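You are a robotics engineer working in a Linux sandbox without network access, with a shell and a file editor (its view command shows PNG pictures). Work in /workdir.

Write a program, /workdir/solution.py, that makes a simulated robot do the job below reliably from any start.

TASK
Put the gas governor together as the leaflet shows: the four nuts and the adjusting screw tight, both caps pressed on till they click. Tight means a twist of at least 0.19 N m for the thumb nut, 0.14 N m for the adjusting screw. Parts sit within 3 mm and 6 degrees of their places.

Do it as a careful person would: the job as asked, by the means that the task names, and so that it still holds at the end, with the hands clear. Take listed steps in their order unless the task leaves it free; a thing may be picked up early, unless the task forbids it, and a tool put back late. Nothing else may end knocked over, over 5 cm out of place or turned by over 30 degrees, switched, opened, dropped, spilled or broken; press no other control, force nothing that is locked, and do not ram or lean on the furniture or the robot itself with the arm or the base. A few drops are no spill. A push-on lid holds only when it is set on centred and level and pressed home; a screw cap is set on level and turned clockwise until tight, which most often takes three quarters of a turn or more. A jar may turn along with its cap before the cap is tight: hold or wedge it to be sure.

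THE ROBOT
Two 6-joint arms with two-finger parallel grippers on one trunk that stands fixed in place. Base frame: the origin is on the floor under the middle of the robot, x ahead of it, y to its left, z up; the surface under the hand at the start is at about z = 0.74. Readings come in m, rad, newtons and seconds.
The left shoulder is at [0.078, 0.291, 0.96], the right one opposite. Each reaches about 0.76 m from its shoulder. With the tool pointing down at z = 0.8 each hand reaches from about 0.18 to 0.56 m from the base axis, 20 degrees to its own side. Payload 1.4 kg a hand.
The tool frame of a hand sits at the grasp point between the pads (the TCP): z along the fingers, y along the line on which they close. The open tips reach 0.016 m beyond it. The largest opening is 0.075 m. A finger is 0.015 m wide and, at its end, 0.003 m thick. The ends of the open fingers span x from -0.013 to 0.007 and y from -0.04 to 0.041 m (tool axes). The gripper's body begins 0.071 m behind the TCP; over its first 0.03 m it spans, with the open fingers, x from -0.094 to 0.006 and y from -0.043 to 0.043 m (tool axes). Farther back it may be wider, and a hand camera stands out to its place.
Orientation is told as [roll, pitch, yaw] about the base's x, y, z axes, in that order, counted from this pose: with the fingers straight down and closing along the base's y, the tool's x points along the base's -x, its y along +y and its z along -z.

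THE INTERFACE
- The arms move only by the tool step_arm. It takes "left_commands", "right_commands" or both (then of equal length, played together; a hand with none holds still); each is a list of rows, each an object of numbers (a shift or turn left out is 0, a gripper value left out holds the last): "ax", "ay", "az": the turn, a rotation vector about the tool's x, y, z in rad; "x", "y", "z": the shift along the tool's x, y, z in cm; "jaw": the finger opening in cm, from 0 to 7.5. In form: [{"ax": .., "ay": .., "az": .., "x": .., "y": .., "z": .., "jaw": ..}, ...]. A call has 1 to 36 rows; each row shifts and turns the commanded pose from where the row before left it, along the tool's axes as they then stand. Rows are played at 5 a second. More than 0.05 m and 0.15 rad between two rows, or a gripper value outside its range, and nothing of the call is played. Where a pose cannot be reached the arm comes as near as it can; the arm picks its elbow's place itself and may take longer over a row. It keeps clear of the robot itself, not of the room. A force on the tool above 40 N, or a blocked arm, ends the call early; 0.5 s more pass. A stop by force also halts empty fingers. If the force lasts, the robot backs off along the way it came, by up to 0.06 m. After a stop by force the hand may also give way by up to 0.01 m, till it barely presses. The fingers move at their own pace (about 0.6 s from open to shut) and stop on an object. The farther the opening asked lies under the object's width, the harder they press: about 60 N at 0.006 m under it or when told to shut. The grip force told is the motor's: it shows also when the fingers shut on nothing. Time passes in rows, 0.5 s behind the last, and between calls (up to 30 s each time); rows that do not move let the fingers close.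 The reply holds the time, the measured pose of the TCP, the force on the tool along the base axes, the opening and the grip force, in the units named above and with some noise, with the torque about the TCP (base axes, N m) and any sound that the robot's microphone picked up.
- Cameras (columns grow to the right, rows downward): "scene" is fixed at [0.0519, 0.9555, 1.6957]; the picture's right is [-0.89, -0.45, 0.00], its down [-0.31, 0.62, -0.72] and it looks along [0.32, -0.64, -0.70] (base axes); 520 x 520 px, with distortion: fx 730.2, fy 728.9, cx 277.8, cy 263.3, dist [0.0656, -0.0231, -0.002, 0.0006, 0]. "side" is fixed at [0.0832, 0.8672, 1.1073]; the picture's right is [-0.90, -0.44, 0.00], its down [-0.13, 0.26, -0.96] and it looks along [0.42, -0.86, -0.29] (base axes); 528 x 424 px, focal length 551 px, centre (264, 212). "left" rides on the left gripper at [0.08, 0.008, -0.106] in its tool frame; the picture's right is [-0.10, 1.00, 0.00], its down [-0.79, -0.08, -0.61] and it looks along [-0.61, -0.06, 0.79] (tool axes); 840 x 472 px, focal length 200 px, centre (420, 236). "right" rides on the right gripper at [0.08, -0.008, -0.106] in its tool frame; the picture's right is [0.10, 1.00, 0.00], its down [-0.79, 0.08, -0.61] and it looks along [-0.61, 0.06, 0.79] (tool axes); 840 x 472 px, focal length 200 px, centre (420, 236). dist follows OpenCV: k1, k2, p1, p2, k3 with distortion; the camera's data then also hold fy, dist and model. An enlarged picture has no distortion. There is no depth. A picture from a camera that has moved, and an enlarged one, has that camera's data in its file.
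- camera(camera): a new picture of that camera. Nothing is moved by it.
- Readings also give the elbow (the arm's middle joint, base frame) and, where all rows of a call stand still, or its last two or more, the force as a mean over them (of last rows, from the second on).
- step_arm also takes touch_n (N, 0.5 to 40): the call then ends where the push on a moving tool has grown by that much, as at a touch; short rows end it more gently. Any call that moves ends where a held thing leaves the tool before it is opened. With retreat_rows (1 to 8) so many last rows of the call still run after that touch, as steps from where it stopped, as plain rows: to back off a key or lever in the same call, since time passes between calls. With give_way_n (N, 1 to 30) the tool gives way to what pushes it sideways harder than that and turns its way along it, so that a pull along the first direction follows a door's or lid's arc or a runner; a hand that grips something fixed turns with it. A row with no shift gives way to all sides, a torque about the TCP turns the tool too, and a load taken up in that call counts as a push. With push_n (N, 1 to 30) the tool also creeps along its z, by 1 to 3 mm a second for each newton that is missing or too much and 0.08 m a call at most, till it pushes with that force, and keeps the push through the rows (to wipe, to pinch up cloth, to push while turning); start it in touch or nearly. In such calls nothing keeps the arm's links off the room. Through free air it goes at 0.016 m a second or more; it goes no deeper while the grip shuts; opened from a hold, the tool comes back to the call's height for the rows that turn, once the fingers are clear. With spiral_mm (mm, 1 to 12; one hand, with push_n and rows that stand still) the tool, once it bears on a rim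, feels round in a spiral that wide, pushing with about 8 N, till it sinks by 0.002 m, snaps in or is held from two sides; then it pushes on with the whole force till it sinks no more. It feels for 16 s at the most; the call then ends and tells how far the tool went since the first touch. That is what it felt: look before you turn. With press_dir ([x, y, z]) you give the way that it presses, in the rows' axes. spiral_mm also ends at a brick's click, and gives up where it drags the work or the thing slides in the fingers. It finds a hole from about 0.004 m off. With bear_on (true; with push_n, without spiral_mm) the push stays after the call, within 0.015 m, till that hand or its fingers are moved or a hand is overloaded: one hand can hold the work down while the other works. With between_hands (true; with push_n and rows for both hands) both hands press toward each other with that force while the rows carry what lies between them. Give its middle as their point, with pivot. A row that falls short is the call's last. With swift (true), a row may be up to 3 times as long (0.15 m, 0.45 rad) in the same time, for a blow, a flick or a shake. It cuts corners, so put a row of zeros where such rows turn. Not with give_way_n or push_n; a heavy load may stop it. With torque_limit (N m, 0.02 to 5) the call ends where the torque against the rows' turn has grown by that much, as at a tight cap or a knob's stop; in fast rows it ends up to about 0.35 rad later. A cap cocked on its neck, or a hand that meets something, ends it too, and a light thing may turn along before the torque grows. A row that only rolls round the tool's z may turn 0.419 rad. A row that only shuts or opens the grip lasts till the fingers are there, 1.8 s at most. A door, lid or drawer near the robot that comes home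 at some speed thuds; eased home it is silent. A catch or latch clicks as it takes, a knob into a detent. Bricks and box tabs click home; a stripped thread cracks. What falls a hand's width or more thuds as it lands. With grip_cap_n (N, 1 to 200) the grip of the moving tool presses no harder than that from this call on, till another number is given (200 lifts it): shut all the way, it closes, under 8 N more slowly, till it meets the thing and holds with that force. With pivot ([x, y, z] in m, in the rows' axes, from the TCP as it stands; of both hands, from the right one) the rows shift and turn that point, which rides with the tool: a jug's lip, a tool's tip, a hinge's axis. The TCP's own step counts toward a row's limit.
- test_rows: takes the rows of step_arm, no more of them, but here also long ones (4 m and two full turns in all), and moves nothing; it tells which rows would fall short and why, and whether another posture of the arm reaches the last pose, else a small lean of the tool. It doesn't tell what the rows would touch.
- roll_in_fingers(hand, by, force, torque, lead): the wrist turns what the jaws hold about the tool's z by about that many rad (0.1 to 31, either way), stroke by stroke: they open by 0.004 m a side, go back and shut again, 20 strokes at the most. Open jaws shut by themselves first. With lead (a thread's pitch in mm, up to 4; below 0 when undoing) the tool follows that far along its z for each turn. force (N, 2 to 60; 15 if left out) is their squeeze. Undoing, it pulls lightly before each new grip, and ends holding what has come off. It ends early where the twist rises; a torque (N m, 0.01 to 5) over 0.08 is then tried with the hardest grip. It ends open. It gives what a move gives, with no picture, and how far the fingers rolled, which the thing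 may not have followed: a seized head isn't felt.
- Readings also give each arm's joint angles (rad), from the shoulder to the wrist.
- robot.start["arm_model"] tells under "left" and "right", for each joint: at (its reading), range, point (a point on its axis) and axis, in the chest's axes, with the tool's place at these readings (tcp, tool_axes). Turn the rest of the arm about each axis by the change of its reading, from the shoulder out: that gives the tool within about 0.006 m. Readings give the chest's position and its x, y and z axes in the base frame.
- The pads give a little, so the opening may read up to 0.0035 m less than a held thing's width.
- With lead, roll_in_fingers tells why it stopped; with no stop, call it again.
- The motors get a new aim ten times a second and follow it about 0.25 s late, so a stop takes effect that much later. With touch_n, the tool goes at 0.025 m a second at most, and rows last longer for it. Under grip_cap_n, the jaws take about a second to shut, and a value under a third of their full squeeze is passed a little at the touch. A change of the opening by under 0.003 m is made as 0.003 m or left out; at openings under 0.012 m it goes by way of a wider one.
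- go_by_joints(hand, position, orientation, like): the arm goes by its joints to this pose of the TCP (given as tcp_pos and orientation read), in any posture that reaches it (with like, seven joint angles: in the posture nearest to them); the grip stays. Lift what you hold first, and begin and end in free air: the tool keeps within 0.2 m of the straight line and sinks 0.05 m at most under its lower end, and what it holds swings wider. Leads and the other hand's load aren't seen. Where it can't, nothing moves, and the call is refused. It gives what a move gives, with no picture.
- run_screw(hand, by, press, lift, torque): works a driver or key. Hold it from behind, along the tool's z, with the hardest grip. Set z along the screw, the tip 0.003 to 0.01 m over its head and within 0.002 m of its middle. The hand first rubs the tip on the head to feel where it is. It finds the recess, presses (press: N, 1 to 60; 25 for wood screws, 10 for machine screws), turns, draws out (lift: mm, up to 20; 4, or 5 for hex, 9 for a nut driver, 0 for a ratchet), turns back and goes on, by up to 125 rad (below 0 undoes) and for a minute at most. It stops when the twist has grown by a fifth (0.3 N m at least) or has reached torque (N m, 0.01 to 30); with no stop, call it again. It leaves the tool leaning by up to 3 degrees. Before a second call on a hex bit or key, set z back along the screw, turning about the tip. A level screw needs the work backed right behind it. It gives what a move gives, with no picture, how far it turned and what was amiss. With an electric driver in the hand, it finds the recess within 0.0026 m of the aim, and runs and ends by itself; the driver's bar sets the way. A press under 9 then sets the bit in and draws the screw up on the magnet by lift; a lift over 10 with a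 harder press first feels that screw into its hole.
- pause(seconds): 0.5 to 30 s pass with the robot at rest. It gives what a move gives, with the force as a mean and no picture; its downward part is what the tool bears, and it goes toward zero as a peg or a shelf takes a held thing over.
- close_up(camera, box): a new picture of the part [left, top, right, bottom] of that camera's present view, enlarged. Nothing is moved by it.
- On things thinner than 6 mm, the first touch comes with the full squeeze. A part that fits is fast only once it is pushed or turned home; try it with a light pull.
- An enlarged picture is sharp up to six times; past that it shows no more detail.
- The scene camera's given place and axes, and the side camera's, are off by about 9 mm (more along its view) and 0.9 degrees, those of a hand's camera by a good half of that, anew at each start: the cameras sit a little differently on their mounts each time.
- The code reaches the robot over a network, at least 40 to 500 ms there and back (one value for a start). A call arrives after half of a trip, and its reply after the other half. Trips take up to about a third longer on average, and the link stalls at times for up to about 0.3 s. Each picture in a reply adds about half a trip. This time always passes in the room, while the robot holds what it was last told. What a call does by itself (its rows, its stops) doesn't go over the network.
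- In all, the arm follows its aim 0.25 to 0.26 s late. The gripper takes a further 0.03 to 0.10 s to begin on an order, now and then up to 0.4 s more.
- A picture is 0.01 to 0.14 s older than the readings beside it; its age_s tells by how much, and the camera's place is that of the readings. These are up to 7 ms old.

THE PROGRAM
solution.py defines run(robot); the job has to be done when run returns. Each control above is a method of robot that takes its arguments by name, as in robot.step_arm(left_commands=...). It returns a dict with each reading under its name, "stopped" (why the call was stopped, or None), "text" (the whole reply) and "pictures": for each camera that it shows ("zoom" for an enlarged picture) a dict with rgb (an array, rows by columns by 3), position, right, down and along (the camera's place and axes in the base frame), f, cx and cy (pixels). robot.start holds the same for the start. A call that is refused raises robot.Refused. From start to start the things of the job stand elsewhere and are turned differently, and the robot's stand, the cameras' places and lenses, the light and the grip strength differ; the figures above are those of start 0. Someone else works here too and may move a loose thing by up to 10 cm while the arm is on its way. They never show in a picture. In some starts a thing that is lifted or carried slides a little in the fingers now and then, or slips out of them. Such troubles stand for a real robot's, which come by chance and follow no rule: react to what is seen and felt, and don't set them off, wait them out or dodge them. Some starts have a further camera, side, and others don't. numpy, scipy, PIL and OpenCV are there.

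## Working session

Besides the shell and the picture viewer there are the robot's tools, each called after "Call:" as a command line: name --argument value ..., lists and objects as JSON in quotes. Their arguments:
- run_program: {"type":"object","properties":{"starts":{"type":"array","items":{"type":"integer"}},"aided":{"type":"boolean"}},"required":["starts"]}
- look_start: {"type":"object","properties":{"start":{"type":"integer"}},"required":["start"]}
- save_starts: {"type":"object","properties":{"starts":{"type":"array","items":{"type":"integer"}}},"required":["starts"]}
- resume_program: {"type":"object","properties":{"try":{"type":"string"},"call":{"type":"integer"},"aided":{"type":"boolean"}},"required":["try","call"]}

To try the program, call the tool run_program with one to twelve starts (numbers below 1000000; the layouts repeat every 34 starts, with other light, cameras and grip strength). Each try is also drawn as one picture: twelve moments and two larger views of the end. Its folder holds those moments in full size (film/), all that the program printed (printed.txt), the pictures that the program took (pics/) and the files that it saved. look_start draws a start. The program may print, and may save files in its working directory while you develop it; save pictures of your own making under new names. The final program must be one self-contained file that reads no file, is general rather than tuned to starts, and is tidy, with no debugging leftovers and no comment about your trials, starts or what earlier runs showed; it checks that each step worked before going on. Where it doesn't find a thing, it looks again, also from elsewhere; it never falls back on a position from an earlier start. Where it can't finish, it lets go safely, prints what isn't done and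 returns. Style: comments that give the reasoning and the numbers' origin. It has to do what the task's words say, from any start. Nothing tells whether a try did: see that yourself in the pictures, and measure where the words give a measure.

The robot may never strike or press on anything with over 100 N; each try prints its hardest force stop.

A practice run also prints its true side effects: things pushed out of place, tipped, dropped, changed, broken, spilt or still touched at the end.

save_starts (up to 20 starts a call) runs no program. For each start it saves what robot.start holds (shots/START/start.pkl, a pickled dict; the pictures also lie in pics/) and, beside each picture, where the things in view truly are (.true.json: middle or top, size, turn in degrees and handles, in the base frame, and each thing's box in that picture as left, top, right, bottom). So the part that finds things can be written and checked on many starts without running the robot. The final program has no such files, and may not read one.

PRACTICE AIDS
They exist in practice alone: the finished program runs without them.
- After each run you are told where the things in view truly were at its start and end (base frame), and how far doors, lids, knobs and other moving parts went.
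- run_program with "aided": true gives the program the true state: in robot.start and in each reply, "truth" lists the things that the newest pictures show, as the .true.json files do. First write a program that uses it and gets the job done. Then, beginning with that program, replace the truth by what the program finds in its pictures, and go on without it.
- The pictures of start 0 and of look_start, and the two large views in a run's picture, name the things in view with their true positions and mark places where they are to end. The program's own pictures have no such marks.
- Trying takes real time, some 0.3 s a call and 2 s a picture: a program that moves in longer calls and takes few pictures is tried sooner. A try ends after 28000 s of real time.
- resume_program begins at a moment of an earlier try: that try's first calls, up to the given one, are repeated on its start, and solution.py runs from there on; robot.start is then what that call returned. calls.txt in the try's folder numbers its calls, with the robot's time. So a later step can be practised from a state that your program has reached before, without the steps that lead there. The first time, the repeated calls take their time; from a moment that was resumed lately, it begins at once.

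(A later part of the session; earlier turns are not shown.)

```bash
cd /workdir && sed -n 260,460p src/60_handling* && cat src/70_survey*
```

```text
        view.blockers.pop()
        sigmas = [1.5, 1.5, 1.0, 0.03, 0.03, shape.yaw_doubt]
        fit = locate(view, shape, expected, 3, sigmas, yaws=shape.yaws(0.05))
        fit = refine(view, shape, fit.pose, sigmas, prior=expected, reach=1.0)
        if fit.support < 0.55:
            others = [locate(view, shape, pads @ Pose(R=rotation([0, swing, 0])) @ pads.inv() @ expected, 10,
                             [3, 3, 3, 0.08, 0.08, shape.yaw_doubt], yaws=shape.yaws(0.1),
                             ranges=(0.95, 0.975, 1, 1.025, 1.05), keep=1) for swing in np.arange(-4, 5) * 0.09]
            # The best of many tries always gains a little, so it has to gain more than that.
            fit = max([fit] + others, key=lambda other: other.support + 0.1 * (other is fit))
        seen = arm.pose.inv() @ fit.pose
        log('inspect', arm.held.name, fit, np.r_[seen.t - grasp.grip.t, np.degrees(rotvec(seen.R @ grasp.grip.R.T))], view, [(shape, fit.pose)])  #DBG
        if fit.support > 0.35:
            grasp.grip = seen
        return fit.support > 0.35

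    # taking and leaving

    def lower(self, arm, pose, force, stride=1.5):
        """Sinks slowly toward a pose until something bears `force`. Returns how far above it the tool ends.
        The joints' friction can pass for a touch, so one counts only if the next try gets no farther."""
        for _ in range(6):
            before = arm.pose.t[2]
            stopped = arm.line(pose, stride=stride, touch_n=force)['stopped']
            rd(arm, 'lower')  #DBG
            if arm.pose.t[2] < pose.t[2] + 1 or arm.pose.t[2] > before - (0.8 if stopped else 0.1):
                break
        return arm.pose.t[2] - pose.t[2]

    def pick(self, grasp):
        arm, thing = grasp.arm, grasp.thing
        self.travel(arm, self.above(arm, grasp.pose().raised(grasp.rise)), grasp.opening)
        self.glance(arm)
        self.move(arm, grasp.pose().raised(grasp.rise))
        if self.observe(arm, thing) > 12:
            raise Trouble(f'the {thing.name} has moved')
        arm.settle(grasp.pose().raised(grasp.rise - 8), 0.8)
        if self.observe(arm, thing, 6) > 5:
            raise Trouble(f'the {thing.name} has moved')
        thing.steady = False
        if self.lower(arm, grasp.pose(), 8, stride=4) < 3:
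            arm.settle(grasp.pose(), 0.8, stride=4, touch_n=10)
            arm.jaws(0, grip_cap_n=grasp.squeeze)
            rd(arm, 'shut')  #DBG
            if arm.opening > grasp.width + 4:
                arm.jaws(min(arm.opening + 8, 75))
        if arm.opening > grasp.width + 4:
            self.move(arm, arm.pose.raised(grasp.rise), stride=8)
            raise Lost(thing, 'or something near it stopped the fingers')
        arm.grasp, grasp.grip = grasp, arm.pose.inv() @ thing.pose
        self.bench.things.remove(thing)
        self.move(arm, arm.pose.raised(12), stride=4)
        self.inspect(arm)

    def release(self, arm, gap=4.0):
        """Opens a little and draws the fingers straight up, clear of the thing."""
        grasp, arm.grasp = arm.grasp, None
        arm.jaws(max(grasp.width + 2 * gap, 15))
        self.move(arm, arm.drawn_in(arm.pose.raised(grasp.rise)), stride=8)

    def set_down(self, arm, place):
        grasp, thing, toppled = arm.grasp, arm.held, arm.held.toppled
        self.travel(arm, self.above(arm, grasp.pose(place)))
        self.glance(arm)
        self.inspect(arm)
        self.move(arm, grasp.pose(place).raised(14))
        arm.settle(grasp.pose(place).raised(8), 1.5)
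        self.lower(arm, grasp.pose(place).raised(-12), 9 if thing is self.bench.body else 4)
        thing.pose = thing.settled(arm.pose @ grasp.grip)
        self.bench.things.append(thing)
        self.release(arm)
        self.observe(arm, thing)
        # Which end of a lying part is which shows poorly, so it may now be standing on its head.
        if toppled and not thing.toppled and thing.leans[-1] > 3:
            view = arm.look(thing.pose @ [0, 0, thing.shape.height / 2], thing.shape.size + 20)
            fit = max((self.match(view, thing, lean, thing.pose.t, 8) for lean in (0, math.pi)),
                      key=lambda fit: fit.merit)
            log('righted', thing.name, fit, math.degrees(fit.pose.lean), view, [(thing.shape, fit.pose)])  #DBG
            if fit.pose.lean > 1:
                thing.pose = thing.settled(fit.pose)

    @contextmanager
    def keeping_free(self, stand_in):
        """Meanwhile nothing is set down where this thing would stand."""
        self.reserved.append(stand_in)
        try:
            yield
        finally:
            self.reserved.pop()

    def free_place(self, grasp, takers, strict, ignored=()):
        """Where a thing, held in this way, can be set down: best, or if `strict` only, where one of
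        `takers` gets it from above, some 350 mm from its base. None if there is no place."""
        arm, thing = grasp.arm, grasp.thing
        heading = heading_of(grasp.pose(grasp.posture))
        least = 3 if thing.toppled else 7  # room for the hand, which has to come near the bench to right a thing
        things = self.bench.others(thing, *ignored) + self.reserved
        posts = np.vstack([other.posts for other in things] + [np.zeros(4)])
        spots = np.mgrid[245:640:15, -560:560:15].reshape(2, -1).T.astype(float)
        free = (np.linalg.norm(spots[:, None] - posts[:, :2], axis=2) - posts[:, 2]).min(1)
        free = np.minimum(free, self.bench.on_mat[Plan.cells(spots)]) - thing.shape.radius
        reach = np.min([abs(np.linalg.norm(spots - taker.base, axis=1) - 355) for taker in takers], 0)
        stretch = np.linalg.norm(spots - arm.base, axis=1) - 450
        cost = (4 * np.maximum(45 - free, 0) + 3 * np.maximum(reach - 70, 0) + 3 * np.maximum(stretch, 0)
                + 0.2 * np.linalg.norm(spots - thing.pose.t[:2], axis=1))
        good = (free > 16) & (stretch < 170) & (reach < (125 if strict else 250))
        for spot in spots[good][np.argsort(cost[good])][:250]:
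            for turn in (0, 0.4, -0.4, 0.8, -0.8, 1.3, -1.3):
                place = standing(spot, arm.bearing(spot) + turn - heading) @ grasp.posture
                if self.room(arm, grasp.pose(place), grasp.width + 8, grasp.rise, things) > least:
                    # The place is only known to some mm, so the taker needs room to spare.
                    there = Thing(thing.name, thing.settled(place))
                    if not strict or any(way.room > least + 1 for way in
                                         self.onward_grasps(there, takers, things, BEND + 0.15)):
                        return place
                    if not there.toppled:  # an upright one is as good or bad at any turn
                        break
        return None

    def shift(self, thing, takers, strict):
        """Brings a thing to a free place, with the hand tilted if need be. Returns whether there was a way."""
        return self.carry(self.grasps(thing, self.arms, TILTS, self.bench.others(thing), 0.0), takers, strict)

    def places(self, grasps, takers, strict, ignored=()):
        """Yields the best of these grasps for each arm and tilt, with a free place, if there is one."""
        best = {(grasp.arm, grasp.tilt): grasp for grasp in reversed(grasps)}
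        for grasp in sorted(best.values(), key=lambda grasp: -grasp.score):
            place = self.free_place(grasp, takers, strict, ignored)
            if place:
                yield grasp, place

    def carry(self, grasps, takers, strict):
        """Moves a thing by one of these grasps, unless it would end much as it is. Returns whether it did."""
        for grasp, place in self.places(grasps, takers, strict):
            change = grasp.thing.pose.inv() @ place
            if strict or np.linalg.norm(change.t) > 30 or change.lean > 0.5:
                say('shift', grasp.thing.name, grasp.thing.pose.t[:2], place.t[:2], round(math.degrees(grasp.thing.pose.lean)), round(math.degrees(place.lean)), grasp.arm.name, round(math.degrees(grasp.tilt)))  #DBG
                self.pick(grasp)
                self.set_down(grasp.arm, place)
                return True
        return False

    def loose_near(self, thing, place):
        """The other loose parts within a hand's length of a place, the nearest first."""
        gaps = {other: np.linalg.norm(other.pose.t - place.t) - other.shape.radius
                for other in self.bench.others(thing, self.bench.body)}
        return [other for other in sorted(gaps, key=gaps.get) if gaps[other] < 160]

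    def free(self, thing, tight=False):
        """Moves a neighbour that keeps the hands from a thing. Returns whether there was one."""
        with self.keeping_free(Thing('cover', thing.pose)):
            return any(self.grasps(thing, self.arms, TILTS, self.bench.others(thing, other), 0.0, tight)
                       and self.shift(other, self.arms, False) for other in self.loose_near(thing, thing.pose))

    def make_room(self, thing, grasps, takers):
        """Moves a part away from where a thing could be handed over. Returns whether there was one."""
        for _, place in self.places(grasps, takers, True, self.bench.others(self.bench.body)):
            with self.keeping_free(Thing('body', place)):
                return any(self.shift(other, self.arms, False) for other in self.loose_near(thing, place))
        return False

    def bring(self, thing, takers):
        """Makes one move toward having a thing where `takers` get it. Returns whether there was any."""
        for tight in (False, True):
            grasps = self.grasps(thing, self.arms, TILTS, self.bench.others(thing), 0.0, tight)
            if (self.carry(grasps, takers, True) or self.carry(grasps, takers, False)
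                    or self.make_room(thing, grasps, takers) or self.free(thing, tight)):
                return True
        return False

    def fetch(self, thing, takers):
        """Returns the one of `takers` that then holds the thing from straight above. A part that is
        stuck on the governor is first stood on the bench, where it comes to lie level."""
        for _ in range(7):
            arms = self.arms if thing.toppled else takers
            grasps = self.onward_grasps(thing, arms, self.bench.others(thing))
            if thing.toppled:
                if self.carry(grasps, arms, True) or self.carry(grasps, arms, False):
                    continue
            elif grasps and thing.pose.t[2] < TABLE + 20:
                self.pick(grasps[0])
                return grasps[0].arm
            if not self.bring(thing, arms):
                break
        raise Trouble(f'the {thing.name} could not be brought within reach')

    def empty_hands(self):
        for arm in self.arms:
            if arm.grasp:
                self.set_down(arm, self.free_place(arm.grasp, [arm], False) or arm.held.pose)


# ---------------------------------------------------------------- finding the things

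# Survey poses: the TCP's distance from the arm's base, its height, the tool's tilt, and bearings
# (outward is positive). The near ring sees the bench's front edge, the far one stays above the leaflet.
SCAN = [(280, 965, 0.0, (1.0, 0.45, -0.15, -0.8)), (445, 1030, 0.35, (-0.75, -0.2, 0.35))]
# Calibration views of the body: the camera's distance from the arm's base, bearing, height and twist.
# They differ in every joint, so that the joints' errors can be told apart.
SIGHTS = [(210, 0, 1040, 0), (290, 0.35, 1000, 0.8), (290, -0.3, 990, -0.8), (230, -0.7, 1000, 0.8),
          (300, -0.7, 1010, -0.8), (280, -0.4, 980, 0), (330, 0.1, 1020, 0.3)]
FREE = [40, 40, 40, 0.1, 0.1, 0.1]  # sigmas of a fit that leaves the whole pose open
QUARTERS = [Pose(R=about_z(k * math.pi / 2)) for k in range(4)]


def quarter_scores(view, shape, pose):
    """The body's block looks alike after each quarter turn. The ports' edges tell two of the four
    from the others, and the colour of the brass nipple (or its red cap) tells those two apart."""
    nipple = [[NIPPLE[0] + 2 * math.cos(a), 2 * math.sin(a), z] for a in range(6) for z in (47, 50, 53)]
    tones = view.tones
    warmth = tones[..., 1] - mat_tone(tones)[1]
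    scores = []
    for turned in (pose @ quarter for quarter in QUARTERS):
        pixels = view.project(turned @ nipple)
        u, v = pixels[view.within(pixels)].astype(int).T
        shown = len(u) and view.unhidden(turned @ [[*NIPPLE, NIPPLE_TOP + 8]], [(shape, turned)] + view.blockers)[0]
        scores.append(refine(view, shape, turned, FREE).support + 0.2 * (warmth[v, u].mean() if shown else 0.1))
    return np.array(scores)


class Surveyor(Handler):
    def scan(self, swerve=0.0):
        """Takes each arm through the survey poses, and yields its views."""
        for arm in sorted(self.arms, key=lambda arm: arm is not self.active):
            for distance, height, tilt, bearings in SCAN:
                for bearing in arm.side * (np.array(bearings) + swerve):
                    place = arm.base + distance * np.array([math.cos(bearing), math.sin(bearing)])
                    self.travel(arm, Pose([*place, height], pointing_down(bearing, tilt)), 75)
                    yield arm.look()

    def overviews(self):
        """The fixed camera sees the whole bench unless an arm is in its way; then the hands look round."""
        for swerve in (0, 0.25):
            for arm in self.arms:
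                self.park(arm)
            picture = self.link.robot.camera(camera='scene')['pictures']['scene']
            yield View(picture, camera_of(picture))
            yield from self.scan(swerve)

    def spot_body(self, view):
        """Tries the body's outline all over the bench, in tiles small enough to keep its perspective."""
        half = 0.1 * (view.camera.t[2] - TABLE) + 15
        spots = np.mgrid[190 + half:740:2 * half, half - 600:600:2 * half].reshape(2, -1).T
        fits = [locate(view, self.bench.body.shape, standing(spot), half + 5, [30, 30, 5, 0.01, 0.01, 0.1],
                       yaws=np.radians(np.arange(0, 180, 7.5)), keep=1, level=True)
                for spot in spots if view.within(view.project(standing(spot).t), -30)
                and np.linalg.norm(spot - view.camera.t[:2]) < 1.8 * (view.camera.t[2] - TABLE)]
        return max([fit for fit in fits if fit.shown > 200], key=lambda fit: fit.support, default=Fit(None, 0, 0))

    def calibrate_arm(self, arm, fixed):
        """Looks at the body from all round, and fits the arm's error to that. The first arm also settles
        where the body stands; for the second one that is `fixed`. Returns scores for its quarter turns."""
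        body, sightings, scores = self.bench.body, {}, np.zeros(4)
        arm.error = 0 * arm.error
        for sight in SIGHTS * 2:  # one that fails is tried again when the others have narrowed the search
            distance, bearing, height, twist = sight
            place = arm.base + distance * np.array([math.cos(bearing), arm.side * math.sin(bearing)])
            middle = body.pose @ [0, 0, 30]
            pose = arm.drawn_in(arm.aimed(np.array([*place, height]), middle, twist))
            if sight in sightings or arm.margin(pose) < 0:
                continue
            self.travel(arm, pose, 75)
            doubt = (1.2, 0.8, 0.4)[min(len(sightings), 2)]
            view = arm.look(middle, 75 + 55 * doubt)
            fit = Fit(None, 0.0, 0)
            for roll in (0, 0.07, -0.07):  # the picture may also be turned about the line of sight
                start = Pose(middle, rotation(roll * unit(middle - view.camera.t))) @ body.pose.moved(-middle)
                near = locate(view, body.shape, start, 70 * doubt, FREE, yaws=body.shape.yaws(0.2 * doubt),
                              ranges=1 + np.arange(-5, 6) * 0.03 * doubt, keep=3)
                fit = max(fit, refine(view, body.shape, near.pose, FREE, reach=3), key=lambda fit: fit.support)
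                if fit.support > 0.62:
                    break
            log('calibrate', arm.name, fit, fit.pose.t - body.pose.t)  #DBG
            if fit.support > 0.5:
                before = arm.error
                sighting = arm.read, view.camera.inv() @ fit.pose
                pose, misfit = arm.calibrate([*sightings.values(), sighting], body.pose, fixed)
                if misfit.max() > 6:  # in units of the joints' play
                    arm.error = before
                    say('misfit', misfit)  #DBG
                    continue
                body.pose, sightings[sight] = pose, sighting
                scores += quarter_scores(view, body.shape, fit.pose)
        if len(sightings) < 5:
            raise Lost(body)
        return scores

    def calibrate(self):
        """The readings are some degrees off; the body, being large and angular, shows by how much."""
        body = self.bench.body
        for arm in self.arms:
            self.park(arm)
            arm.calibrate_mount()
        for view in self.overviews():
            fit = self.spot_body(view)
            log('spot', 'body', fit, fit.pose and fit.pose.t)  #DBG
            # Other things on the bench match up to a third of the body's outline.
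            for _ in range(2 if fit.support > 0.38 else 0):
                body.pose = standing(fit.pose.t, fit.pose.yaw)
                near, far = sorted(self.arms, key=lambda arm: arm.distance(body.pose.t))
                try:
                    scores = self.calibrate_arm(near, False) + self.calibrate_arm(far, True)
                except Lost:
                    picture = self.link.robot.camera(camera='scene')['pictures']['scene']
                    fit = self.spot_body(View(picture, camera_of(picture)))
                    continue
                say('quarters', scores)  #DBG
                body.pose = body.pose @ QUARTERS[scores.argmax()]
                return
        raise Trouble('the body was not found')

    def face(self, spot, radius):
        """An arm whose camera has a near, steep and free view of a spot, if there is room for that."""
        arm, rim = self.active, spot + circle(0.6 * radius)
        if arm:
            camera = arm.camera(arm.read, arm.error)
            around = spot + [[x, y, z] for x in (-radius, radius) for y in (-radius, radius) for z in (0, radius)]
            seen = camera.inv() @ around
            # In the picture's upper half, as the fingers fill the lower one.
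            shown = np.all(abs(seen[:, :2]) < seen[:, 2:] * [1.3, 1.1]) and np.all(seen[:, 1] < -0.13 * seen[:, 2])
            near = np.linalg.norm(spot[:2] - camera.t[:2]) < 190 and camera.t[2] < TABLE + 280
            if shown and near and not behind_beam(camera.t, rim, 5).any():
                return arm
        arm, hull = min(self.arms, key=lambda arm: arm.distance(spot)), Gripper(75).hull()
        for rise, turn, back in itertools.product((168, 205, 250, 300), (0, 0.8, -0.8, 1.5, -1.5), (95, 30)):
            place = spot + about_z(arm.bearing(spot) + turn) @ [-back, 0, self.bench.ceiling() - TABLE + rise]
            pose = arm.drawn_in(arm.aimed(place, spot))
            pose = arm.drawn_in(arm.aimed(pose @ arm.mount.t, spot))
            # The chart rounds off the furniture's corners by 23 mm.
            if (arm.margin(pose) > 0 and self.leeway(arm, pose, hull) > 30
                    and not behind_beam(pose @ arm.mount.t, rim, 5).any()):
                if rise > 168 or turn or back < 95: say('  face', spot[:2], rise, turn, back)  #DBG
                self.travel(arm, pose, 75)
                return arm
        say('  no view of', spot[:2])  #DBG
        return None

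    def examine(self, spot, things, radius):
        """Tells which of these things, if any, stands at a spot. If it was missing, its pose is noted."""
        arm = self.face(spot, radius)
        if not arm:
            return
        view = arm.look(spot + 0.4 * radius * UP, 1.4 * radius + 15)
        # One thing of each kind: a missing one, or else the nearest, which may be all that there is here.
        things = sorted(things, key=lambda thing: -np.linalg.norm(thing.pose.t - spot) if thing.pose else 0)
        found = [(thing, self.match(view, thing, lean, spot, 0.4 * radius + 10))
                 for thing in {thing.name: thing for thing in things}.values()
                 for lean in ([0.0] if thing.steady else thing.leans)]
        thing, fit = max(found, key=lambda item: item[1].merit)
        log('examine', thing.name, fit, np.r_[fit.pose.t, math.degrees(fit.pose.lean), sorted([item[1].support for item in found])[-2:]], view, [(thing.shape, fit.pose)])  #DBG
        if fit.support > 0.45 and fit.shown > 35 and not thing.pose:
            turn = quarter_scores(view, thing.shape, fit.pose).argmax() if thing is self.bench.body else 0
            thing.pose = thing.settled(fit.pose) @ QUARTERS[turn]

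    def survey(self, swerve=0.0):
        """Maps the bench, forgets things that have left their places, and looks for all that are missing."""
        plan = Plan(list(self.scan(swerve)))
        for thing in self.bench.vacated(plan):
            thing.pose = None
        self.bench.chart(plan, 55)  # for now only what is wider than any part counts as furniture
        for large, disc, least, radius in ((True, 90, 4000, 75), (False, 30, 50, 25)):
            things = [thing for thing in self.bench.things if (thing.shape.radius > 40) == large]
            spots = [spot for spot in plan.islands(self.bench.others(), disc, least)
                     if min(arm.distance(spot) for arm in self.arms) < 730]
            # Across the bench from the hand that is out. Last come spots that may be bits of furniture, or
            # belong to the next workplace, which begins at y = 570.
            for spot in sorted(spots, key=lambda spot: (abs(spot[1]) > 570, self.bench.room(spot[None]) < 25,
                                                        -spot[1] * self.active.side)):
                if not all(thing.pose for thing in things):
                    self.examine(spot, things, radius)
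        for thing in self.bench.missing():
            thing.steady = False
        self.bench.chart(plan, 6)
```

```bash
cd /workdir && sed -n 1,300p src/80_assembly*
```

```text
# ---------------------------------------------------------------- putting it together

class Step:
    """A part and its place in the governor. Heights are those of its foot, in the body's frame: `entry`
    where it could first touch, `rest` where it is let go, `seat` where it ends."""

    def __init__(self, name, entry, rest, seat, at=(0, 0), turns=0, tips=None, twist=0.0):
        self.name, self.shape, self.width = name, SHAPES[name], HOLDS[name][0]
        self.entry, self.rest, self.seat, self.at = entry, rest, seat, at
        self.thread, self.twist = 2 * math.pi * turns, twist  # the turn till it seats, and the twist to end with
        self.tips = tips or rest + HOLDS[name][1]  # how low the fingertips get
        self.headings = 32 if name == RUBBER else 10 if turns else 2  # the hand's choice, 3 degrees apart
        self.placed = False
        self.turned = 0.0

    @property
    def height(self):
        """Where the placed part should be by now."""
        return np.interp(self.turned, [0, self.thread], [self.rest, self.seat]) if self.thread else self.seat


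def leaflet():
    """The steps in the leaflet's order; the nuts go crosswise, so that the diaphragm is clamped evenly.
    The twists are the task's plus 0.11 N m, twice the friction in the wrist's reading."""
    return [Step('filter ring', 38, 23, 12),  # the fingers do not fit into the bore; it drops the last bit
            Step('valve spindle', 45, 12, 12), Step('diaphragm', 70, 70, 46), Step('spring', 65.5, 60, 60),
            Step('spring button', 98, 93, 93), Step('cover', 108, 48, 48),
            *[Step('thumb nut', 70, 60, 54, STUDS[k], turns=6, tips=59.5, twist=0.30) for k in (0, 2, 1, 3)],
            Step('adjusting screw', 118.5, 113, 108, turns=3, tips=125.5, twist=0.25),
            Step('test point cap', 54, 46, 43, NIPPLE), Step('dust cap', 133, 114, 111)]


# The tightest fits leave 0.6 mm of play, and the pictures may be off by as much or twice that. These are
# the sideways aims of three rounds, each after a fresh look.
PECKS = [[(0, 0)] + [radius * about_z(start + k * 2 * math.pi / n)[:2, 0] for k in range(n)]
         for radius, start, n in ((0.8, 0, 5), (1.5, 0, 8), (1.1, 0.5, 7))]


def sides(swing):
    """The middle of a run of headings, and one to either side."""
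    return [swing[k * len(swing) // 4] for k in (2, 1, 3)]


class Assembler(Surveyor):
    def __init__(self, robot):
        super().__init__(robot)
        self.steps = leaflet()  # those still to do
        self.built = self.bench.body.shape  # the governor as the finished steps left it

    # where to work

    def hand_at(self, step, heading, tips, site=None):
        return Pose((site or self.bench.body.pose) @ [*step.at, tips + Gripper.TIP], pointing_down(heading))

    def hover(self, arm, step, heading):
        return arm.drawn_in(self.hand_at(step, heading, step.rest + step.shape.height + 14))

    def swing(self, arm, step, site=None):
        """The longest run of headings, clockwise, at which this hand has room for a step."""
        site = site or self.bench.body.pose
        # Off the middle, the hand's back has to miss the cover's tube.
        things = [Thing('cover', site.raised(48))] if any(step.at) else []
        longest = run = []
        for heading in arm.bearing(site.t) + np.radians(np.arange(126, -127, -3)):
            pose = self.hand_at(step, heading, step.tips, site)
            room = self.room(arm, pose, step.width + 8, step.entry - step.rest + 10, things)
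            run = run + [heading] if room > 3.5 else []
            longest = max(longest, run, key=len)
        return longest

    def workers(self, step):
        """The arms that can do a step, each with its swing. A cramped one is left out if the other is not."""
        swings = {arm: self.swing(arm, step) for arm in self.arms}
        most = max(map(len, swings.values()))
        if most <= step.headings / 2:
            raise Trouble(f'no hand has room to fit the {step.name}')
        least = max(min(step.headings, most - 1), 0.4 * most if any(step.at) else 0)
        return {arm: swing for arm, swing in swings.items() if len(swing) > least}

    def suits(self, site, spare):
        """Whether all steps can be done there, with `spare` more headings than they should have."""
        return all(any(len(self.swing(arm, step, site)) > step.headings + spare for arm in self.arms)
                   for step in reversed(self.steps))

    def sites(self):
        """Likely poses for the governor, each with the things that stand in the way. Those that take
        the fewest things moved or passed from arm to arm come first."""
        body, bench = self.bench.body, self.bench
        parts = bench.others(body)
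        places = np.array([part.pose.t[:2] for part in parts]).reshape(-1, 2)
        radii = np.array([part.shape.radius for part in parts])
        found = []
        for spot in np.mgrid[300:460:12, -500:501:12].reshape(2, -1).T.astype(float):
            near = [arm for arm in self.arms if arm.distance(spot) < 435]
            if bench.on_mat[Plan.cells(spot)] < 85 or bench.unblocked[Plan.cells(spot)] < 165:
                continue
            far = np.all([np.linalg.norm(places - arm.base, axis=1) > 470 for arm in near], 0)
            # An arm cannot turn a nut that points straight at it. So a side faces the arm that works
            # alone, or the middle between the two; the nipple faces neither.
            facings = [arm.bearing(spot) for arm in near if 300 < arm.distance(spot) < 395] + [0.0] * (len(near) > 1)
            for yaw in [facing + k * math.pi / 2 for facing in facings for k in (0, 1, -1)]:
                posts = Thing('body', standing(spot, yaw)).posts
                if (standing(spot, yaw) @ np.insert(STUDS, 2, 0, 1))[:, 0].min() < BEAM[1, 0] + 107:
                    continue
                gaps = (np.linalg.norm(places[:, None] - posts[:, :2], axis=2) - posts[:, 2]).min(1) - radii
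                cost = ((far | (gaps < 24)).sum() + np.clip(45 - gaps, 0, 21).sum() / 60
                        + np.linalg.norm(spot - body.pose.t[:2]) / 300)
                found.append((cost, standing(spot, yaw), [part for part, gap in zip(parts, gaps) if gap < 24]))
        return [site[1:] for site in sorted(found, key=lambda site: site[0])]

    def arrange(self):
        """Takes one step toward a better site: moves a part out of its way, or else the body onto it.
        Returns whether there was any such step."""
        body = self.bench.body
        grasps = self.grasps(body, self.arms, TILTS, self.bench.others(body), 0.0)[:40]
        fast = set()  # parts for which no other place was found
        for site, in_the_way in self.sites():
            things = self.bench.others(body, *in_the_way)
            grasp = next((grasp for grasp in grasps if fast.isdisjoint(in_the_way)
                          and self.room(grasp.arm, grasp.pose(site), grasp.width + 8, grasp.rise, things) > 7), None)
            if grasp and self.suits(site, 4):
                say('site', site.t, round(math.degrees(site.yaw)), grasp.arm.name, round(math.degrees(grasp.tilt)), round(grasp.width), [t.name for t in in_the_way])  #DBG
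                if not in_the_way:
                    self.pick(grasp)
                    self.set_down(grasp.arm, site)
                    return True
                with self.keeping_free(Thing('body', site)):
                    if self.shift(in_the_way[0], [min(self.arms, key=lambda arm: arm.distance(site.t))], False):
                        return True
                fast.add(in_the_way[0])
        return self.shift(body, self.arms, True) or self.free(body)

    # setting parts in

    def note(self, step, placed):
        step.placed = placed
        self.bench.body.shape = self.built.plus(step.shape, (*step.at, step.height)) if placed else self.built

    def set_in(self, arm, step, heading):
        """Lowers the held part to where it rests in the governor, and lets go."""
        body, grasp = self.bench.body, arm.grasp

        def tool(height):
            yaw = heading - heading_of(grasp.grip.inv())
            if step.shape.symmetry:
                yaw += wrap(body.pose.yaw - yaw, step.shape.symmetry)
            return grasp.pose(Pose(body.pose @ [*step.at, height], about_z(yaw)))

        # A square part hides most of the governor, which is then first measured from 110 mm to the side.
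        aside = np.zeros(3)
        if step.shape.symmetry:
            aside = max((110 * side * tool(0).R[:, 1] for side in (1, -1)),
                        key=lambda shift: min(arm.margin(tool(step.entry + 8).moved(shift)), 0.1) + shift[0] / 5000)
        for misses in PECKS:
            self.travel(arm, self.above(arm, tool(step.entry + 8).moved(aside)))
            self.inspect(arm)
            for _ in range(4):  # each fit is held back a little by the last height
                if self.observe(arm, body) < (1 if step.shape.symmetry else 5):
                    break
            self.travel(arm, tool(step.entry + 10))
            self.inspect(arm)
            for _ in range(3):
                arm.settle(tool(step.entry + 7), 0.7)
                if (self.glimpse(arm, body) if step.shape.symmetry else self.observe(arm, body, 6)) < 0.7:
                    break
            if step.name == RUBBER:
                return self.lay_on_studs(arm, step, tool(step.rest))
            if self.peck(arm, step, tool(step.rest), misses):
                self.note(step, True)
                return self.release(arm, 3)
            self.move(arm, tool(step.entry + 10), stride=4)
        raise Trouble(f'the {step.name} does not go in')

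    def sink(self, arm, pose):
        """Goes straight down toward a pose in calls of 2 mm, each of which makes up for the joints' sideways
        lag so far. Three that get nowhere mean a touch of about 5 N. Returns how high above it the tool ends."""
        heights = [arm.pose.t[2] - pose.t[2]]
        while heights[-1] > 0.7 and (len(heights) < 5 or heights[-4] - heights[-1] > 1.5):
            arm.line(pose.raised(heights[-1] - 2), touch_n=5)
            heights.append(arm.pose.t[2] - pose.t[2])
            say('  sink', arm.pose.t - pose.t, arm.reading('wrist_force'), (arm.link.reply['stopped'] or '')[:0] + '!' * bool(arm.link.reply['stopped']))  #DBG
        return heights[-1]

    def peck(self, arm, step, goal, misses):
        """Tries to sink the held part to its rest, aiming off by each of `misses` in turn and lifting it
        in between. Heights are known to 3 mm; a part that is caught stays higher by the depth of its fit."""
        for miss in misses:
            aim = goal.moved([*miss, 0])
            arm.settle(aim.raised(arm.pose.t[2] - goal.t[2] + (4 if any(miss) else 0)))
            high = self.sink(arm, aim.raised(-2)) - 2
            say('ends', step.name, arm.pose.t - goal.t, np.array(miss))  #DBG
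            self.feel(arm)
            if high < min(0.6 * (step.entry - step.rest), 6):
                return True
        return False

    def lay_on_studs(self, arm, step, pose):
        """Even the lightest grip narrows the diaphragm too much for the studs. So it is laid on their tips,
        4 mm off, and then slid on."""
        heading = heading_of(pose)
        start = pose.moved(4 * about_z(heading)[:, 0])
        arm.settle(start.raised(4))
        self.feel(arm)
        self.sink(arm, start.raised(-1))
        part, arm.grasp = arm.held, None
        part.pose = self.bench.body.pose.raised(STUD_TOP)
        self.bench.things.append(part)
        # Let go all at once, it would still be narrow enough to tip.
        arm.play([arm.opening + 3.2] + [arm.read] * 4 + [step.width + 12])
        check(self, step)  #DBG
        for _ in range(4):
            self.move(arm, self.hand_at(step, heading_of(arm.pose), step.rest + 30), stride=8)
            arm.settle(self.hover(arm, step, heading), 1.5)
            self.observe(arm, self.bench.body, 6)
            fit = self.sight_square(arm, step, [Pose([0, 0, STUD_TOP])], 0.01)
            if fit.support < 0.45:
                break
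            self.slide_on(arm, step, heading, fit.pose.t - self.bench.body.pose.t)
        self.bench.things.remove(part)
        self.note(step, True)

    def slide_on(self, arm, step, heading, offset):
        """The flat pads push the diaphragm's hub only the way they close. They first centre it sideways, and
        after a quarter turn take it past the middle, where its four holes meet the studs together."""
        ahead, left, _ = about_z(heading).T
        along = offset @ ahead
        cage = self.hand_at(step, heading, step.rest + 8)
        # The rubber and the arm give by 1 mm before it slides.
        arm.settle(cage.moved(along * ahead - np.clip(offset @ left / 2, -1, 1) * left), stride=6)
        arm.play([step.width + 0.5, arm.read, step.width + 12], grip_cap_n=10)
        check(self, step)  #DBG
        cage = self.hand_at(step, heading - math.pi / 2, step.rest + 8)
        arm.settle(cage.moved(along * ahead), 0.8)
        arm.jaws(step.width + 3)
        arm.settle(cage.moved(-math.copysign(6, along) * ahead), 1.2, stride=1.2)
        arm.jaws(step.width + 12)
        check(self, step)  #DBG

    def press(self, arm, step, heading, force):
        """Pushes on the middle of a part's top with the shut fingertips. Returns how high over its seat
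        that leaves it. The arm gives by up to 1 mm for each newton, so it is sent that much deeper."""
        top, deeper = step.shape.height, 2 + force
        arm.jaws(0, grip_cap_n=10)
        arm.settle(self.hand_at(step, heading, step.rest + top + 6), 0.7)
        high = self.lower(arm, self.hand_at(step, heading, step.seat + top - deeper), force) - deeper
        say('pressed', step.name, force, round(high, 1))  #DBG
        self.move(arm, self.hover(arm, step, heading), stride=12)
        arm.jaws(step.width + 8)
        return high

    # checking

    def sight(self, arm, step):
        """The best fit of a placed part, at any height from its seat to where it enters."""
        body, shape = self.bench.body, step.shape
        self.observe(arm, body, 10)
        view = arm.look(body.pose @ [*step.at, step.seat + shape.height / 2], shape.size + 12)
        others = [(self.built, body.pose)]
        fits = [refine(view, shape, body.pose @ Pose([*step.at, height]), [0.8, 0.8, 3, 0.05, 0.05, 0.02], others,
                       reach=1.2) for height in np.arange(step.seat, step.entry + 2, 2.0)]
        fit = max(fits, key=lambda fit: fit.support * (fit.shown > 20))
        log('sight', step.name, fit, np.r_[(body.pose.inv() @ fit.pose).t, step.height, math.degrees(fit.pose.lean)], view, [(shape, fit.pose, others)])  #DBG
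        return fit

    def sight_square(self, arm, step, poses, doubt):
        """The best fit of a square part near these poses in the body's frame; it may lean by `doubt` more."""
        body, shape = self.bench.body, step.shape
        view = arm.look(body.pose @ [0, 0, STUD_TOP], shape.size + 15)
        sigmas = [4, 4, 40 * doubt, doubt, doubt, 0.1]
        fit = max((locate(view, shape, body.pose @ pose, 15, sigmas, yaws=shape.yaws(0.15), level=True)
                   for pose in poses), key=lambda fit: fit.support)
        log('caught', step.name, fit, np.r_[(body.pose.inv() @ fit.pose).t, math.degrees(fit.pose.lean)], view, [(shape, fit.pose)])  #DBG
        return fit

    def seated(self, step, pose):
        pose = self.bench.body.pose.inv() @ pose
        return pose.t[2] < step.height + 3.5 and pose.lean < 0.1

    def search_governor(self, step):
        """Looks from three sides for a missing part that may be caught on the governor, or even in its place."""
        arm, swing = max(self.workers(step).items(), key=lambda worker: len(worker[1]))
        # A square part lies on its seat, on the studs' tips, or on both: 24 mm over 88 mm is 0.27 rad.
        poses = [Pose([0, 0, step.seat]), Pose([0, 0, STUD_TOP])] + [
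            Pose([0, 0, (step.seat + STUD_TOP) / 2], rotation(about_z(k * math.pi / 4) @ [0.27, 0, 0]))
            for k in range(8)]
        fits = []
        for heading in sides(swing):
            self.travel(arm, self.above(arm, self.hand_at(step, heading, step.entry + step.shape.height + 14)), 75)
            fits.append(self.sight_square(arm, step, poses, 0.06) if step.shape.symmetry else self.sight(arm, step))
            if fits[-1].support > 0.55:
                break
        fit = max(fits, key=lambda fit: fit.support)
        if fit.support > 0.45:
            part = next(thing for thing in self.bench.missing() if thing.name == step.name)
            part.pose = fit.pose
            if self.seated(step, fit.pose):
                self.bench.things.remove(part)
                self.note(step, True)
```

```bash
cd /workdir && sed -n 300,500p src/80_assembly*; cat dev/dbg.py dev/main.py dev/build.py
```

```text
                self.note(step, True)

    def misplaced(self, arm, step, swing):
        """Looks at a placed part, from up to three sides. Returns its pose if no picture shows it where
        it should be and one shows it higher; if it shows in none, what the fingers felt stands."""
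        check(self, step)  #DBG
        wrong = None
        for heading in [None] + sides(swing)[1:]:
            if heading is not None:
                self.move(arm, self.hover(arm, step, heading))
            fit = self.sight(arm, step)
            if fit.support > 0.35:
                if self.seated(step, fit.pose):
                    return None
                wrong = fit.pose
        return wrong

    def take_back(self, step, pose):
        """Makes a badly placed part a loose thing again, so that the step starts over. With no pose, it is
        looked for."""
        self.note(step, False)
        self.bench.things.append(Thing(step.name, pose))
        raise Trouble(f'the {step.name} does not sit right')

    # threads

    def turn(self, arm, rows, **options):
        reply = arm.play(rows, **options)
        if reply['stopped']:
            raise Trouble('the hand was stopped while it turned')
        return reply[f'{arm.name}_moment'][2]

    def reach_for(self, arm, step, heading):
        """Brings the open fingers round a nut or the screw, wherever the turning has left the governor."""
        self.note(step, True)
        self.observe(arm, self.bench.body, 6)
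        if arm.settle(self.hand_at(step, heading, step.tips), 0.7, stride=6)['stopped']:
            raise Trouble(f'the fingers were stopped on their way to the {step.name}')

    def run_down(self, arm, step, swing):
        """Spins a nut or the screw down, as many turns as its thread is long. The grip is so light that
        the pads slip before the governor does."""
        arm.jaws(step.width + 8, grip_cap_n=18)
        while step.turned < step.thread:
            self.reach_for(arm, step, swing[0])
            rows, start, turned = [], step.turned, step.turned
            while turned < min(step.thread, start + 12):
                angle = min(swing[0] - swing[-1], step.thread - turned + 0.1)
                path = [arm.as_read(self.hand_at(step, heading, step.tips))
                        for heading in np.linspace(swing[0], swing[0] - angle, math.ceil(angle / 0.4) + 1)]
                # The arm lags by a row, so each way ends with a row that stands still.
                stroke = [step.width - 2.5, *path[1:], path[-1], step.width + 8, *path[-2::-1], path[0]]
                if len(rows + stroke) > 36:
                    self.turn(arm, rows, swift=True)
                    rows, step.turned = [], turned
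                rows += stroke
                turned += angle - 0.035  # less the wrist's play
            self.turn(arm, rows, swift=True)
            step.turned = turned

    def tighten(self, arm, step, swing):
        """Turns on in steps of 0.1 rad with the hardest grip until the wrist feels the twist, for a turn at
        most. The hand aims 8 mm low, which presses the governor onto the mat so that it does not turn along."""
        headings = np.arange(swing[0], max(swing[-1], swing[0] - 1.6) - 0.01, -0.1)
        for _ in range(math.ceil(7 / (headings[0] - headings[-1]))):
            self.reach_for(arm, step, swing[0])
            arm.jaws(0, grip_cap_n=200)
            if abs(arm.opening - step.width) > 4:
                raise Trouble(f'the {step.name} is not between the fingers')
            path = [arm.as_read(self.hand_at(step, heading, step.tips - 8)) for heading in headings]
            self.turn(arm, [path[0]] * 4)
            twists = [0.0]
            for before, after in zip(path, path[1:]):
                twists.append(self.turn(arm, [after] * 4, origin=before))
                # The reading has 0.05 N m of noise, so the one before has to bear it out, unless it is far over.
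                tight = twists[-1] > step.twist + (0 if twists[-2] > step.twist - 0.1 else 0.1)
                if tight:
                    break
            say('twists', np.array(twists))  #DBG
            arm.play([after.raised(8)] * 3, opening=step.width + 8, origin=after)
            if tight:
                return True
        return False

    def screw_down(self, arm, step, swing):
        self.move(arm, self.hover(arm, step, swing[0]))
        try:
            self.run_down(arm, step, swing)
            check(self, step)  #DBG
            tight = self.tighten(arm, step, swing)
        finally:
            arm.jaws(step.width + 8)
        self.move(arm, self.hover(arm, step, heading_of(arm.pose)), stride=8)
        if not tight:
            step.turned = step.thread / 2
            raise Trouble(f'the {step.name} does not get tight')
        if self.misplaced(arm, step, swing):
            raise Trouble(f'the {step.name} jams before it is down')

    # the job

    def parts_for(self, step):
        return [thing for thing in self.bench.others() if thing.name == step.name]

    def ready(self, step):
        return bool(self.bench.body.pose and (step.placed or self.parts_for(step)))

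    def do(self, step):
        swings = self.workers(step)
        if step.placed:
            arm = max(swings, key=lambda arm: len(swings[arm]))
        else:
            part = min(self.parts_for(step), key=lambda part: min(arm.distance(part.pose.t) for arm in swings))
            arm = self.fetch(part, list(swings))
        swing = swings[arm]
        heading = sides(swing)[0]
        if step.placed:
            self.travel(arm, self.above(arm, self.hover(arm, step, heading)), step.width + 8)
            self.observe(arm, self.bench.body)
            self.move(arm, self.hover(arm, step, heading))
        else:
            self.link.heard = ''
            self.set_in(arm, step, heading + (math.pi / 4 if step.name == RUBBER else 0))
        if step.name == RUBBER:
            # Caught on the studs, its hub stays 11 mm high or more; without it, the spindle is 9.5 mm lower.
            high = self.press(arm, step, heading, 5)
            if not -4.5 < high < 5.5:
                self.take_back(step, None)
        if step.name.endswith('cap'):
            for force in (10, 16, 24):
                self.press(arm, step, heading, force)
                if 'snap' in self.link.heard:
                    break
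            else:
                self.take_back(step, self.sight(arm, step).pose)
        wrong = not step.turned and self.misplaced(arm, step, swing)
        if wrong:
            self.take_back(step, wrong)
        if step.thread:
            self.screw_down(arm, step, swing)
        self.note(step, True)
        self.built = self.bench.body.shape

    def assemble(self):
        """Works through the steps. After trouble it takes stock and tries again, five times for each step."""
        self.calibrate()
        troubles = 0
        while self.steps:
            step = self.steps[0]
            try:
                for swerve in (0, 0.2, -0.2) if troubles or not self.ready(step) else ():
                    if self.bench.missing():
                        self.survey(swerve)
                        check_survey(self)  #DBG
                    self.empty_hands()
                    lost = any(thing.name == step.name for thing in self.bench.missing())
                    if troubles and lost and self.bench.body.pose and not step.placed:
                        self.search_governor(step)
                if not self.ready(step):
                    troubles = math.inf
                    raise Trouble('not found: ' + ', '.join(thing.name for thing in self.bench.missing()))
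                dump(self)  #DBG
                # Only the bare body can be lifted.
                for _ in range(10 if self.bench.body.shape is SHAPES['body'] else 0):
                    if self.suits(self.bench.body.pose, 2) or not self.arrange():
                        break
                    dump(self)  #DBG
                say('STEP', step.name, self.link.reply['time_s'])  #DBG
                self.do(step)
                self.steps, troubles = self.steps[1:], 0
            except Trouble as trouble:
                say('TROUBLE', trouble, self.link.reply['time_s'])  #DBG
                troubles += 1
                if troubles > 5:
                    raise

    def leave(self):
        """Stands whatever is still in the fingers on the bench, and takes both hands clear."""
        for _ in range(3):
            try:
                self.empty_hands()
                for arm in sorted(self.arms, key=lambda arm: arm is not self.active):
                    self.park(arm)
                return
            except Trouble as trouble:
                print(f'While clearing the hands: {trouble}.')


def run(robot):
    assembler = Assembler(robot)
    try:
        assembler.assemble()
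    except Trouble as trouble:
        print(f'Stopped: {trouble}.')
    except Exception as error:  # a picture or reading that makes no sense must not leave a part in the air
        print(f'Stopped by {error!r}.')
    assembler.leave()
    left = ', '.join(step.name for step in assembler.steps)
    print(f'Not done: {left}.' if left else 'The governor is put together.')
import pickle as _pk, time as _time, os as _os, traceback as _tb
from PIL import Image as _Im
np.set_printoptions(precision=2,suppress=True,linewidth=170,floatmode='fixed')
NAMES={'governor body':'body','governor cover':'cover'}
def overlay(view,items):
    im=view.rgb.copy()
    for shape,pose,*others in items:
        pts,_=view.visible_edges(shape,pose,others[0] if others else ())
        for u,w in view.project(pose@pts):
            if abs(u)<3000 and abs(w)<3000: cv2.circle(im,(int(round(u*8)),int(round(w*8))),9,(255,0,255),-1,cv2.LINE_AA,3)
    return im
_N=[0];_LOG=[None];_T={};_H=[None]
def say(*a):
    if _LOG[0] is None: _LOG[0]=open('log.txt','w',buffering=1)
    print(*a,file=_LOG[0])
def log(tag,name,fit,delta,view=None,items=()):
    _N[0]+=1
    say('#%d'%_N[0],tag,name,'%.2f/%d'%(fit.support,fit.shown),delta)
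    if view is not None:
        _os.makedirs('dbg',exist_ok=True)
        _Im.fromarray(overlay(view,items)).save('dbg/%03d.jpg'%_N[0],quality=80)
def rd(a,tag=''):
    r=a.link.reply
    say('t%.0f'%r['time_s'],a.name[0],tag,'p',a.pose.t,'F',a.reading('wrist_force'),'w%.1f g%.0f'%(a.opening,a.reading('grasp_force')),(r['stopped'] or '')[:60])
_call=Link.call
def _logged(self,control,**a):
    r=_call(self,control,**a)
    for l in r['text'].split('\n'):
        if not l.startswith(('time_s','left','right','chest','stopped')) and l.strip() and 'mean' not in l: say('  >> t%.0f'%r['time_s'],l[:200])
    if r['stopped'] and 'changed by as much' not in r['stopped']: say('  STOP t%.0f'%r['time_s'],r['stopped'][:200])
    return r
Link.call=_logged
def truth_now(H):
    if 'truth' not in H.link.robot.start: return []
    T=H.link.robot.camera(camera=(H.active or H.arms[0]).name)['truth']
    return [dict(t,name=NAMES.get(t['name'],t['name'])) for t in T]
def check(H,step):
    T=truth_now(H);b=[t for t in T if t['name']=='body'] or [t for t in T if t['name']=='cover']
    if not b: return
    b=b[0];P=standing(np.array(b['centre'][:2])*1000,math.radians(b['yaw']))
    c=[(P.inv()@[*np.array(t['centre'][:2])*1000,1000*t['foot_top_z'][0]],t) for t in T if t['name']==step.name]
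    if not c: return say('TRUE',step.name,'hidden')
    p,t=min(c,key=lambda c:np.linalg.norm(c[0][:2]-step.at))
    say('TRUE',step.name,np.round(p-[*step.at,0]),'seat',step.seat,'tilt',t['tilt'],'rel %.0f'%math.degrees(wrap(math.radians(t['yaw']-b['yaw']))),'body',P.t[:2],b['yaw'])
def check_survey(H):
    say('surveyed',H.link.reply['time_s'],[(t.name,t.pose and np.round(t.pose.t[:2]).tolist()) for t in H.bench.things])
def dump(H):
    link=H.link;_os.makedirs('state',exist_ok=True)
    st=dict(arms=[(a.mount.t,a.mount.R,a.error,a.lens) for a in H.arms],things=[(t.name,t.pose and (t.pose.t,t.pose.R)) for t in H.bench.things],
        maps=(H.bench.on_mat.astype('f2'),H.bench.unblocked.astype('f2')),active=H.active and H.active.name,steps=[(s.placed,s.turned) for s in H.steps],t=link.reply['time_s'])
    _pk.dump(st,open('state/%04d.pkl'%link.reply['time_s'],'wb'))
def restore(robot):
    import zlib,base64
    D=_pk.loads(zlib.decompress(base64.b64decode(STATES[min(STATES,key=lambda t:abs(t-robot.start['time_s']))])))
    H=Assembler.__new__(Assembler);H.link=Link(robot);H.bench=Bench();H.reserved=[];H.arms=[]
    for name,(t,R,e,lens) in zip(('left','right'),D['arms']):
        a=Arm.__new__(Arm);a.link,a.name,a.side=H.link,name,1 if name=='left' else -1
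        a.base=np.array([60.,300.*a.side]);a.mount=Pose(t,R);a.error=np.array(e);a.lens=lens;a.grasp=None;H.arms.append(a)
    H.active={'left':H.arms[0],'right':H.arms[1],None:None}[D['active']]
    H.bench.things=[Thing(n,p and Pose(*p)) for n,p in D['things']];b=H.bench.body=[t for t in H.bench.things if t.name=='body'][0]
    H.bench.on_mat,H.bench.unblocked=[cv2.resize(m.astype('f4')*2,None,fx=3,fy=3)[1:,1:][:430,:760] for m in D['maps']];H.bench.free|=H.bench.unblocked>0
    S=leaflet();k=len(S)-len(D['steps']);H.steps=S[k:]
    for s in S[:k]: b.shape=b.shape.plus(SHAPES[s.name],(*s.at,s.seat))
    H.built=b.shape
    for s,(p,t) in zip(H.steps,D['steps']): s.placed,s.turned=p,t
    H.note(H.steps[0],H.steps[0].placed)
    H.calibrate=lambda:None;H.link.call('pause',seconds=.5)
    return H
def run(robot):
    t0=_time.time();H=Assembler(robot)
    try: H.assemble();say('DONE',H.link.reply['time_s'],'real',round(_time.time()-t0))
    except Exception as e:
        say('FAILED',repr(e),H.link.reply['time_s'],'real',round(_time.time()-t0));say(_tb.format_exc()[-900:])
    H.leave()
"""python3 dev/build.py [exp.py ...]: joins src/*.py (and experiments) into solution.py; with no experiment the #DBG lines go"""
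import glob,sys
txt=''.join(open(f).read() for f in sorted(glob.glob('/workdir/src/[0-9]*.py')))
clean=''.join(l for l in txt.splitlines(True) if not l.rstrip().endswith('#DBG'))
open('/workdir/dev/sol.py','w').write(clean)
for f in sys.argv[1:]: txt+='\n'+open(f).read()
open('/workdir/solution.py','w').write(txt if sys.argv[1:] else clean)
```

```bash
cd /workdir && grep -v "lower\|sink" runs/066_start24/log.txt | sed -n 20,70p | cut -c1-190; cat dev/q13.py | head -60
```

```text
  face [194.58 458.48] 168 0 30
#18 examine filter ring 0.85/156 [193.50 457.86 740.71   0.58   0.28   0.85]
  face [212.34 372.19] 168 0 30
#19 examine test point cap 0.87/83 [212.54 372.73 742.48   0.48   0.19   0.87]
#20 examine valve spindle 0.75/178 [266.21 367.58 740.72   0.43   0.43   0.75]
  no view of [162.26 330.66]
  face [415.32 319.02] 168 0.8 95
#21 examine spring button 0.83/133 [410.95 318.39 739.12   0.22   0.38   0.83]
  no view of [151.00 282.67]
#22 examine thumb nut 0.74/156 [438.13 273.54 738.83   0.13   0.38   0.74]
#23 examine adjusting screw 0.80/174 [411.64 141.30 739.25   0.45   0.62   0.80]
#24 examine spring 0.69/136 [238.52 124.54 739.80   0.05   0.49   0.69]
#25 examine valve spindle 0.25/71 [408.69  74.45 739.46   0.03   0.25   0.25]
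  face [206.05  66.39] 168 0 30
#26 examine thumb nut 0.57/153 [209.00  65.53 740.11   0.15   0.32   0.57]
#27 examine thumb nut 0.66/151 [663.04  58.18 739.80   0.20   0.49   0.66]
  over 180 [ 248.22 -430.25 1028.00] [ 370.23 -123.62 1027.95] [-52.36 -54.18 176.06]
#28 examine dust cap 0.83/163 [499.28 -56.48 740.57   0.83   0.16   0.83]
#29 examine thumb nut 0.66/157 [614.33 -78.04 741.42   0.39   0.45   0.66]
surveyed 230.1 [('body', [391.0, 16.0]), ('filter ring', [193.0, 458.0]), ('valve spindle', [266.0, 368.0]), ('diaphragm', [319.0, 573.0]), ('spring', [239.0, 125.0]), ('spring button', [411
missing []
FETCH filter ring [193.50 457.86 740.00]
  over 180 [ 493.38 -123.94 1027.13] [ 250.00 -430.00 1028.00] [230.24 -60.38 -54.05]
#30 observe filter ring 0.83/166 [ 0.07 -1.27  0.83  0.00]
#31 observe filter ring 0.80/166 [ 0.45 -0.41 -0.06 -0.00]
t252 l shut p [194.31 455.86 775.18] F [ 0.50 -0.20  2.20] w35.2 g26 
#32 inspect filter ring 0.71/140 [ 0.52  0.35 -0.46 -0.54  0.60 -0.00]
#33 inspect filter ring 0.75/140 [-0.04 -0.00  0.07 -0.02 -0.01  0.00]
#34 observe filter ring 0.85/166 [0.42 0.12 0.30 0.00]
FETCH thumb nut [209.00  65.53 740.00]
shift thumb nut [209.00  65.53] [245.00  55.00] 0 0 left 48
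  over 40 [306.49 444.17 888.00] [214.52  71.55 882.71] [24.71 10.97 18.79]
#35 observe thumb nut 0.62/114 [-3.09  0.74  1.69 -0.00]
#36 observe thumb nut 0.57/109 [ 0.91  0.63  0.09 -0.00]
t296 l shut p [212.84  72.78 760.85] F [0.10 0.30 0.90] w22.7 g27 
#37 inspect thumb nut 0.65/114 [-0.54  0.66 -0.23 -0.89 -0.47  0.99]
#38 inspect thumb nut 0.67/112 [-0.13  0.02  0.24  0.10 -0.21 -0.10]
#39 observe thumb nut 0.37/52 [ 5.41 -7.34  0.58 -0.00]
#40 observe thumb nut 0.37/54 [ 5.29 -6.65  0.80  0.00]
#41 observe thumb nut 0.77/155 [-3.19  6.32  0.07 -0.00]
#42 observe thumb nut 0.78/155 [-0.37 -0.47  0.52 -0.00]
t336 l shut p [250.00  50.22 760.69] F [ 1.30 -1.90  0.80] w22.7 g28 
#43 inspect thumb nut 0.73/121 [-0.58  1.07 -0.57 -0.55  0.52  0.00]
#44 inspect thumb nut 0.81/121 [ 0.01  0.01 -0.08  0.02 -0.07  0.00]
#45 observe thumb nut 0.79/155 [-0.18 -0.61  1.12  0.00]
FETCH test point cap [212.54 372.73 740.00]
shift test point cap [212.54 372.73] [350.00 370.00] 0 0 left 43
#46 observe test point cap 0.84/76 [-1.66  0.26  1.88 -0.00]
#47 observe test point cap 0.85/75 [-0.07  0.23 -0.21  0.00]
t373 l shut p [212.94 365.71 764.83] F [-0.50 -0.20  0.40] w14.1 g27 
#48 inspect test point cap 0.76/57 [ 0.08 -0.24 -0.81 -0.61 -1.16  0.57]
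from q12 import *
for f in sorted(glob.glob('/workdir/cases/*'+(sys.argv[1] if sys.argv[1:] else '')+'*.pkl')):
    H,arms,p=case(f);t0=time.time();globals()['rng']=None
    import q11;q11.rng=np.random.default_rng(0)
    for k in range(2):
        try: H.fetch(p,arms);r='ok';break
        except Trouble as t: r='BAD'
    print(f[15:-4],p.name,r,' '.join(H.n)[-150:],round(time.time()-t0),flush=True)
```

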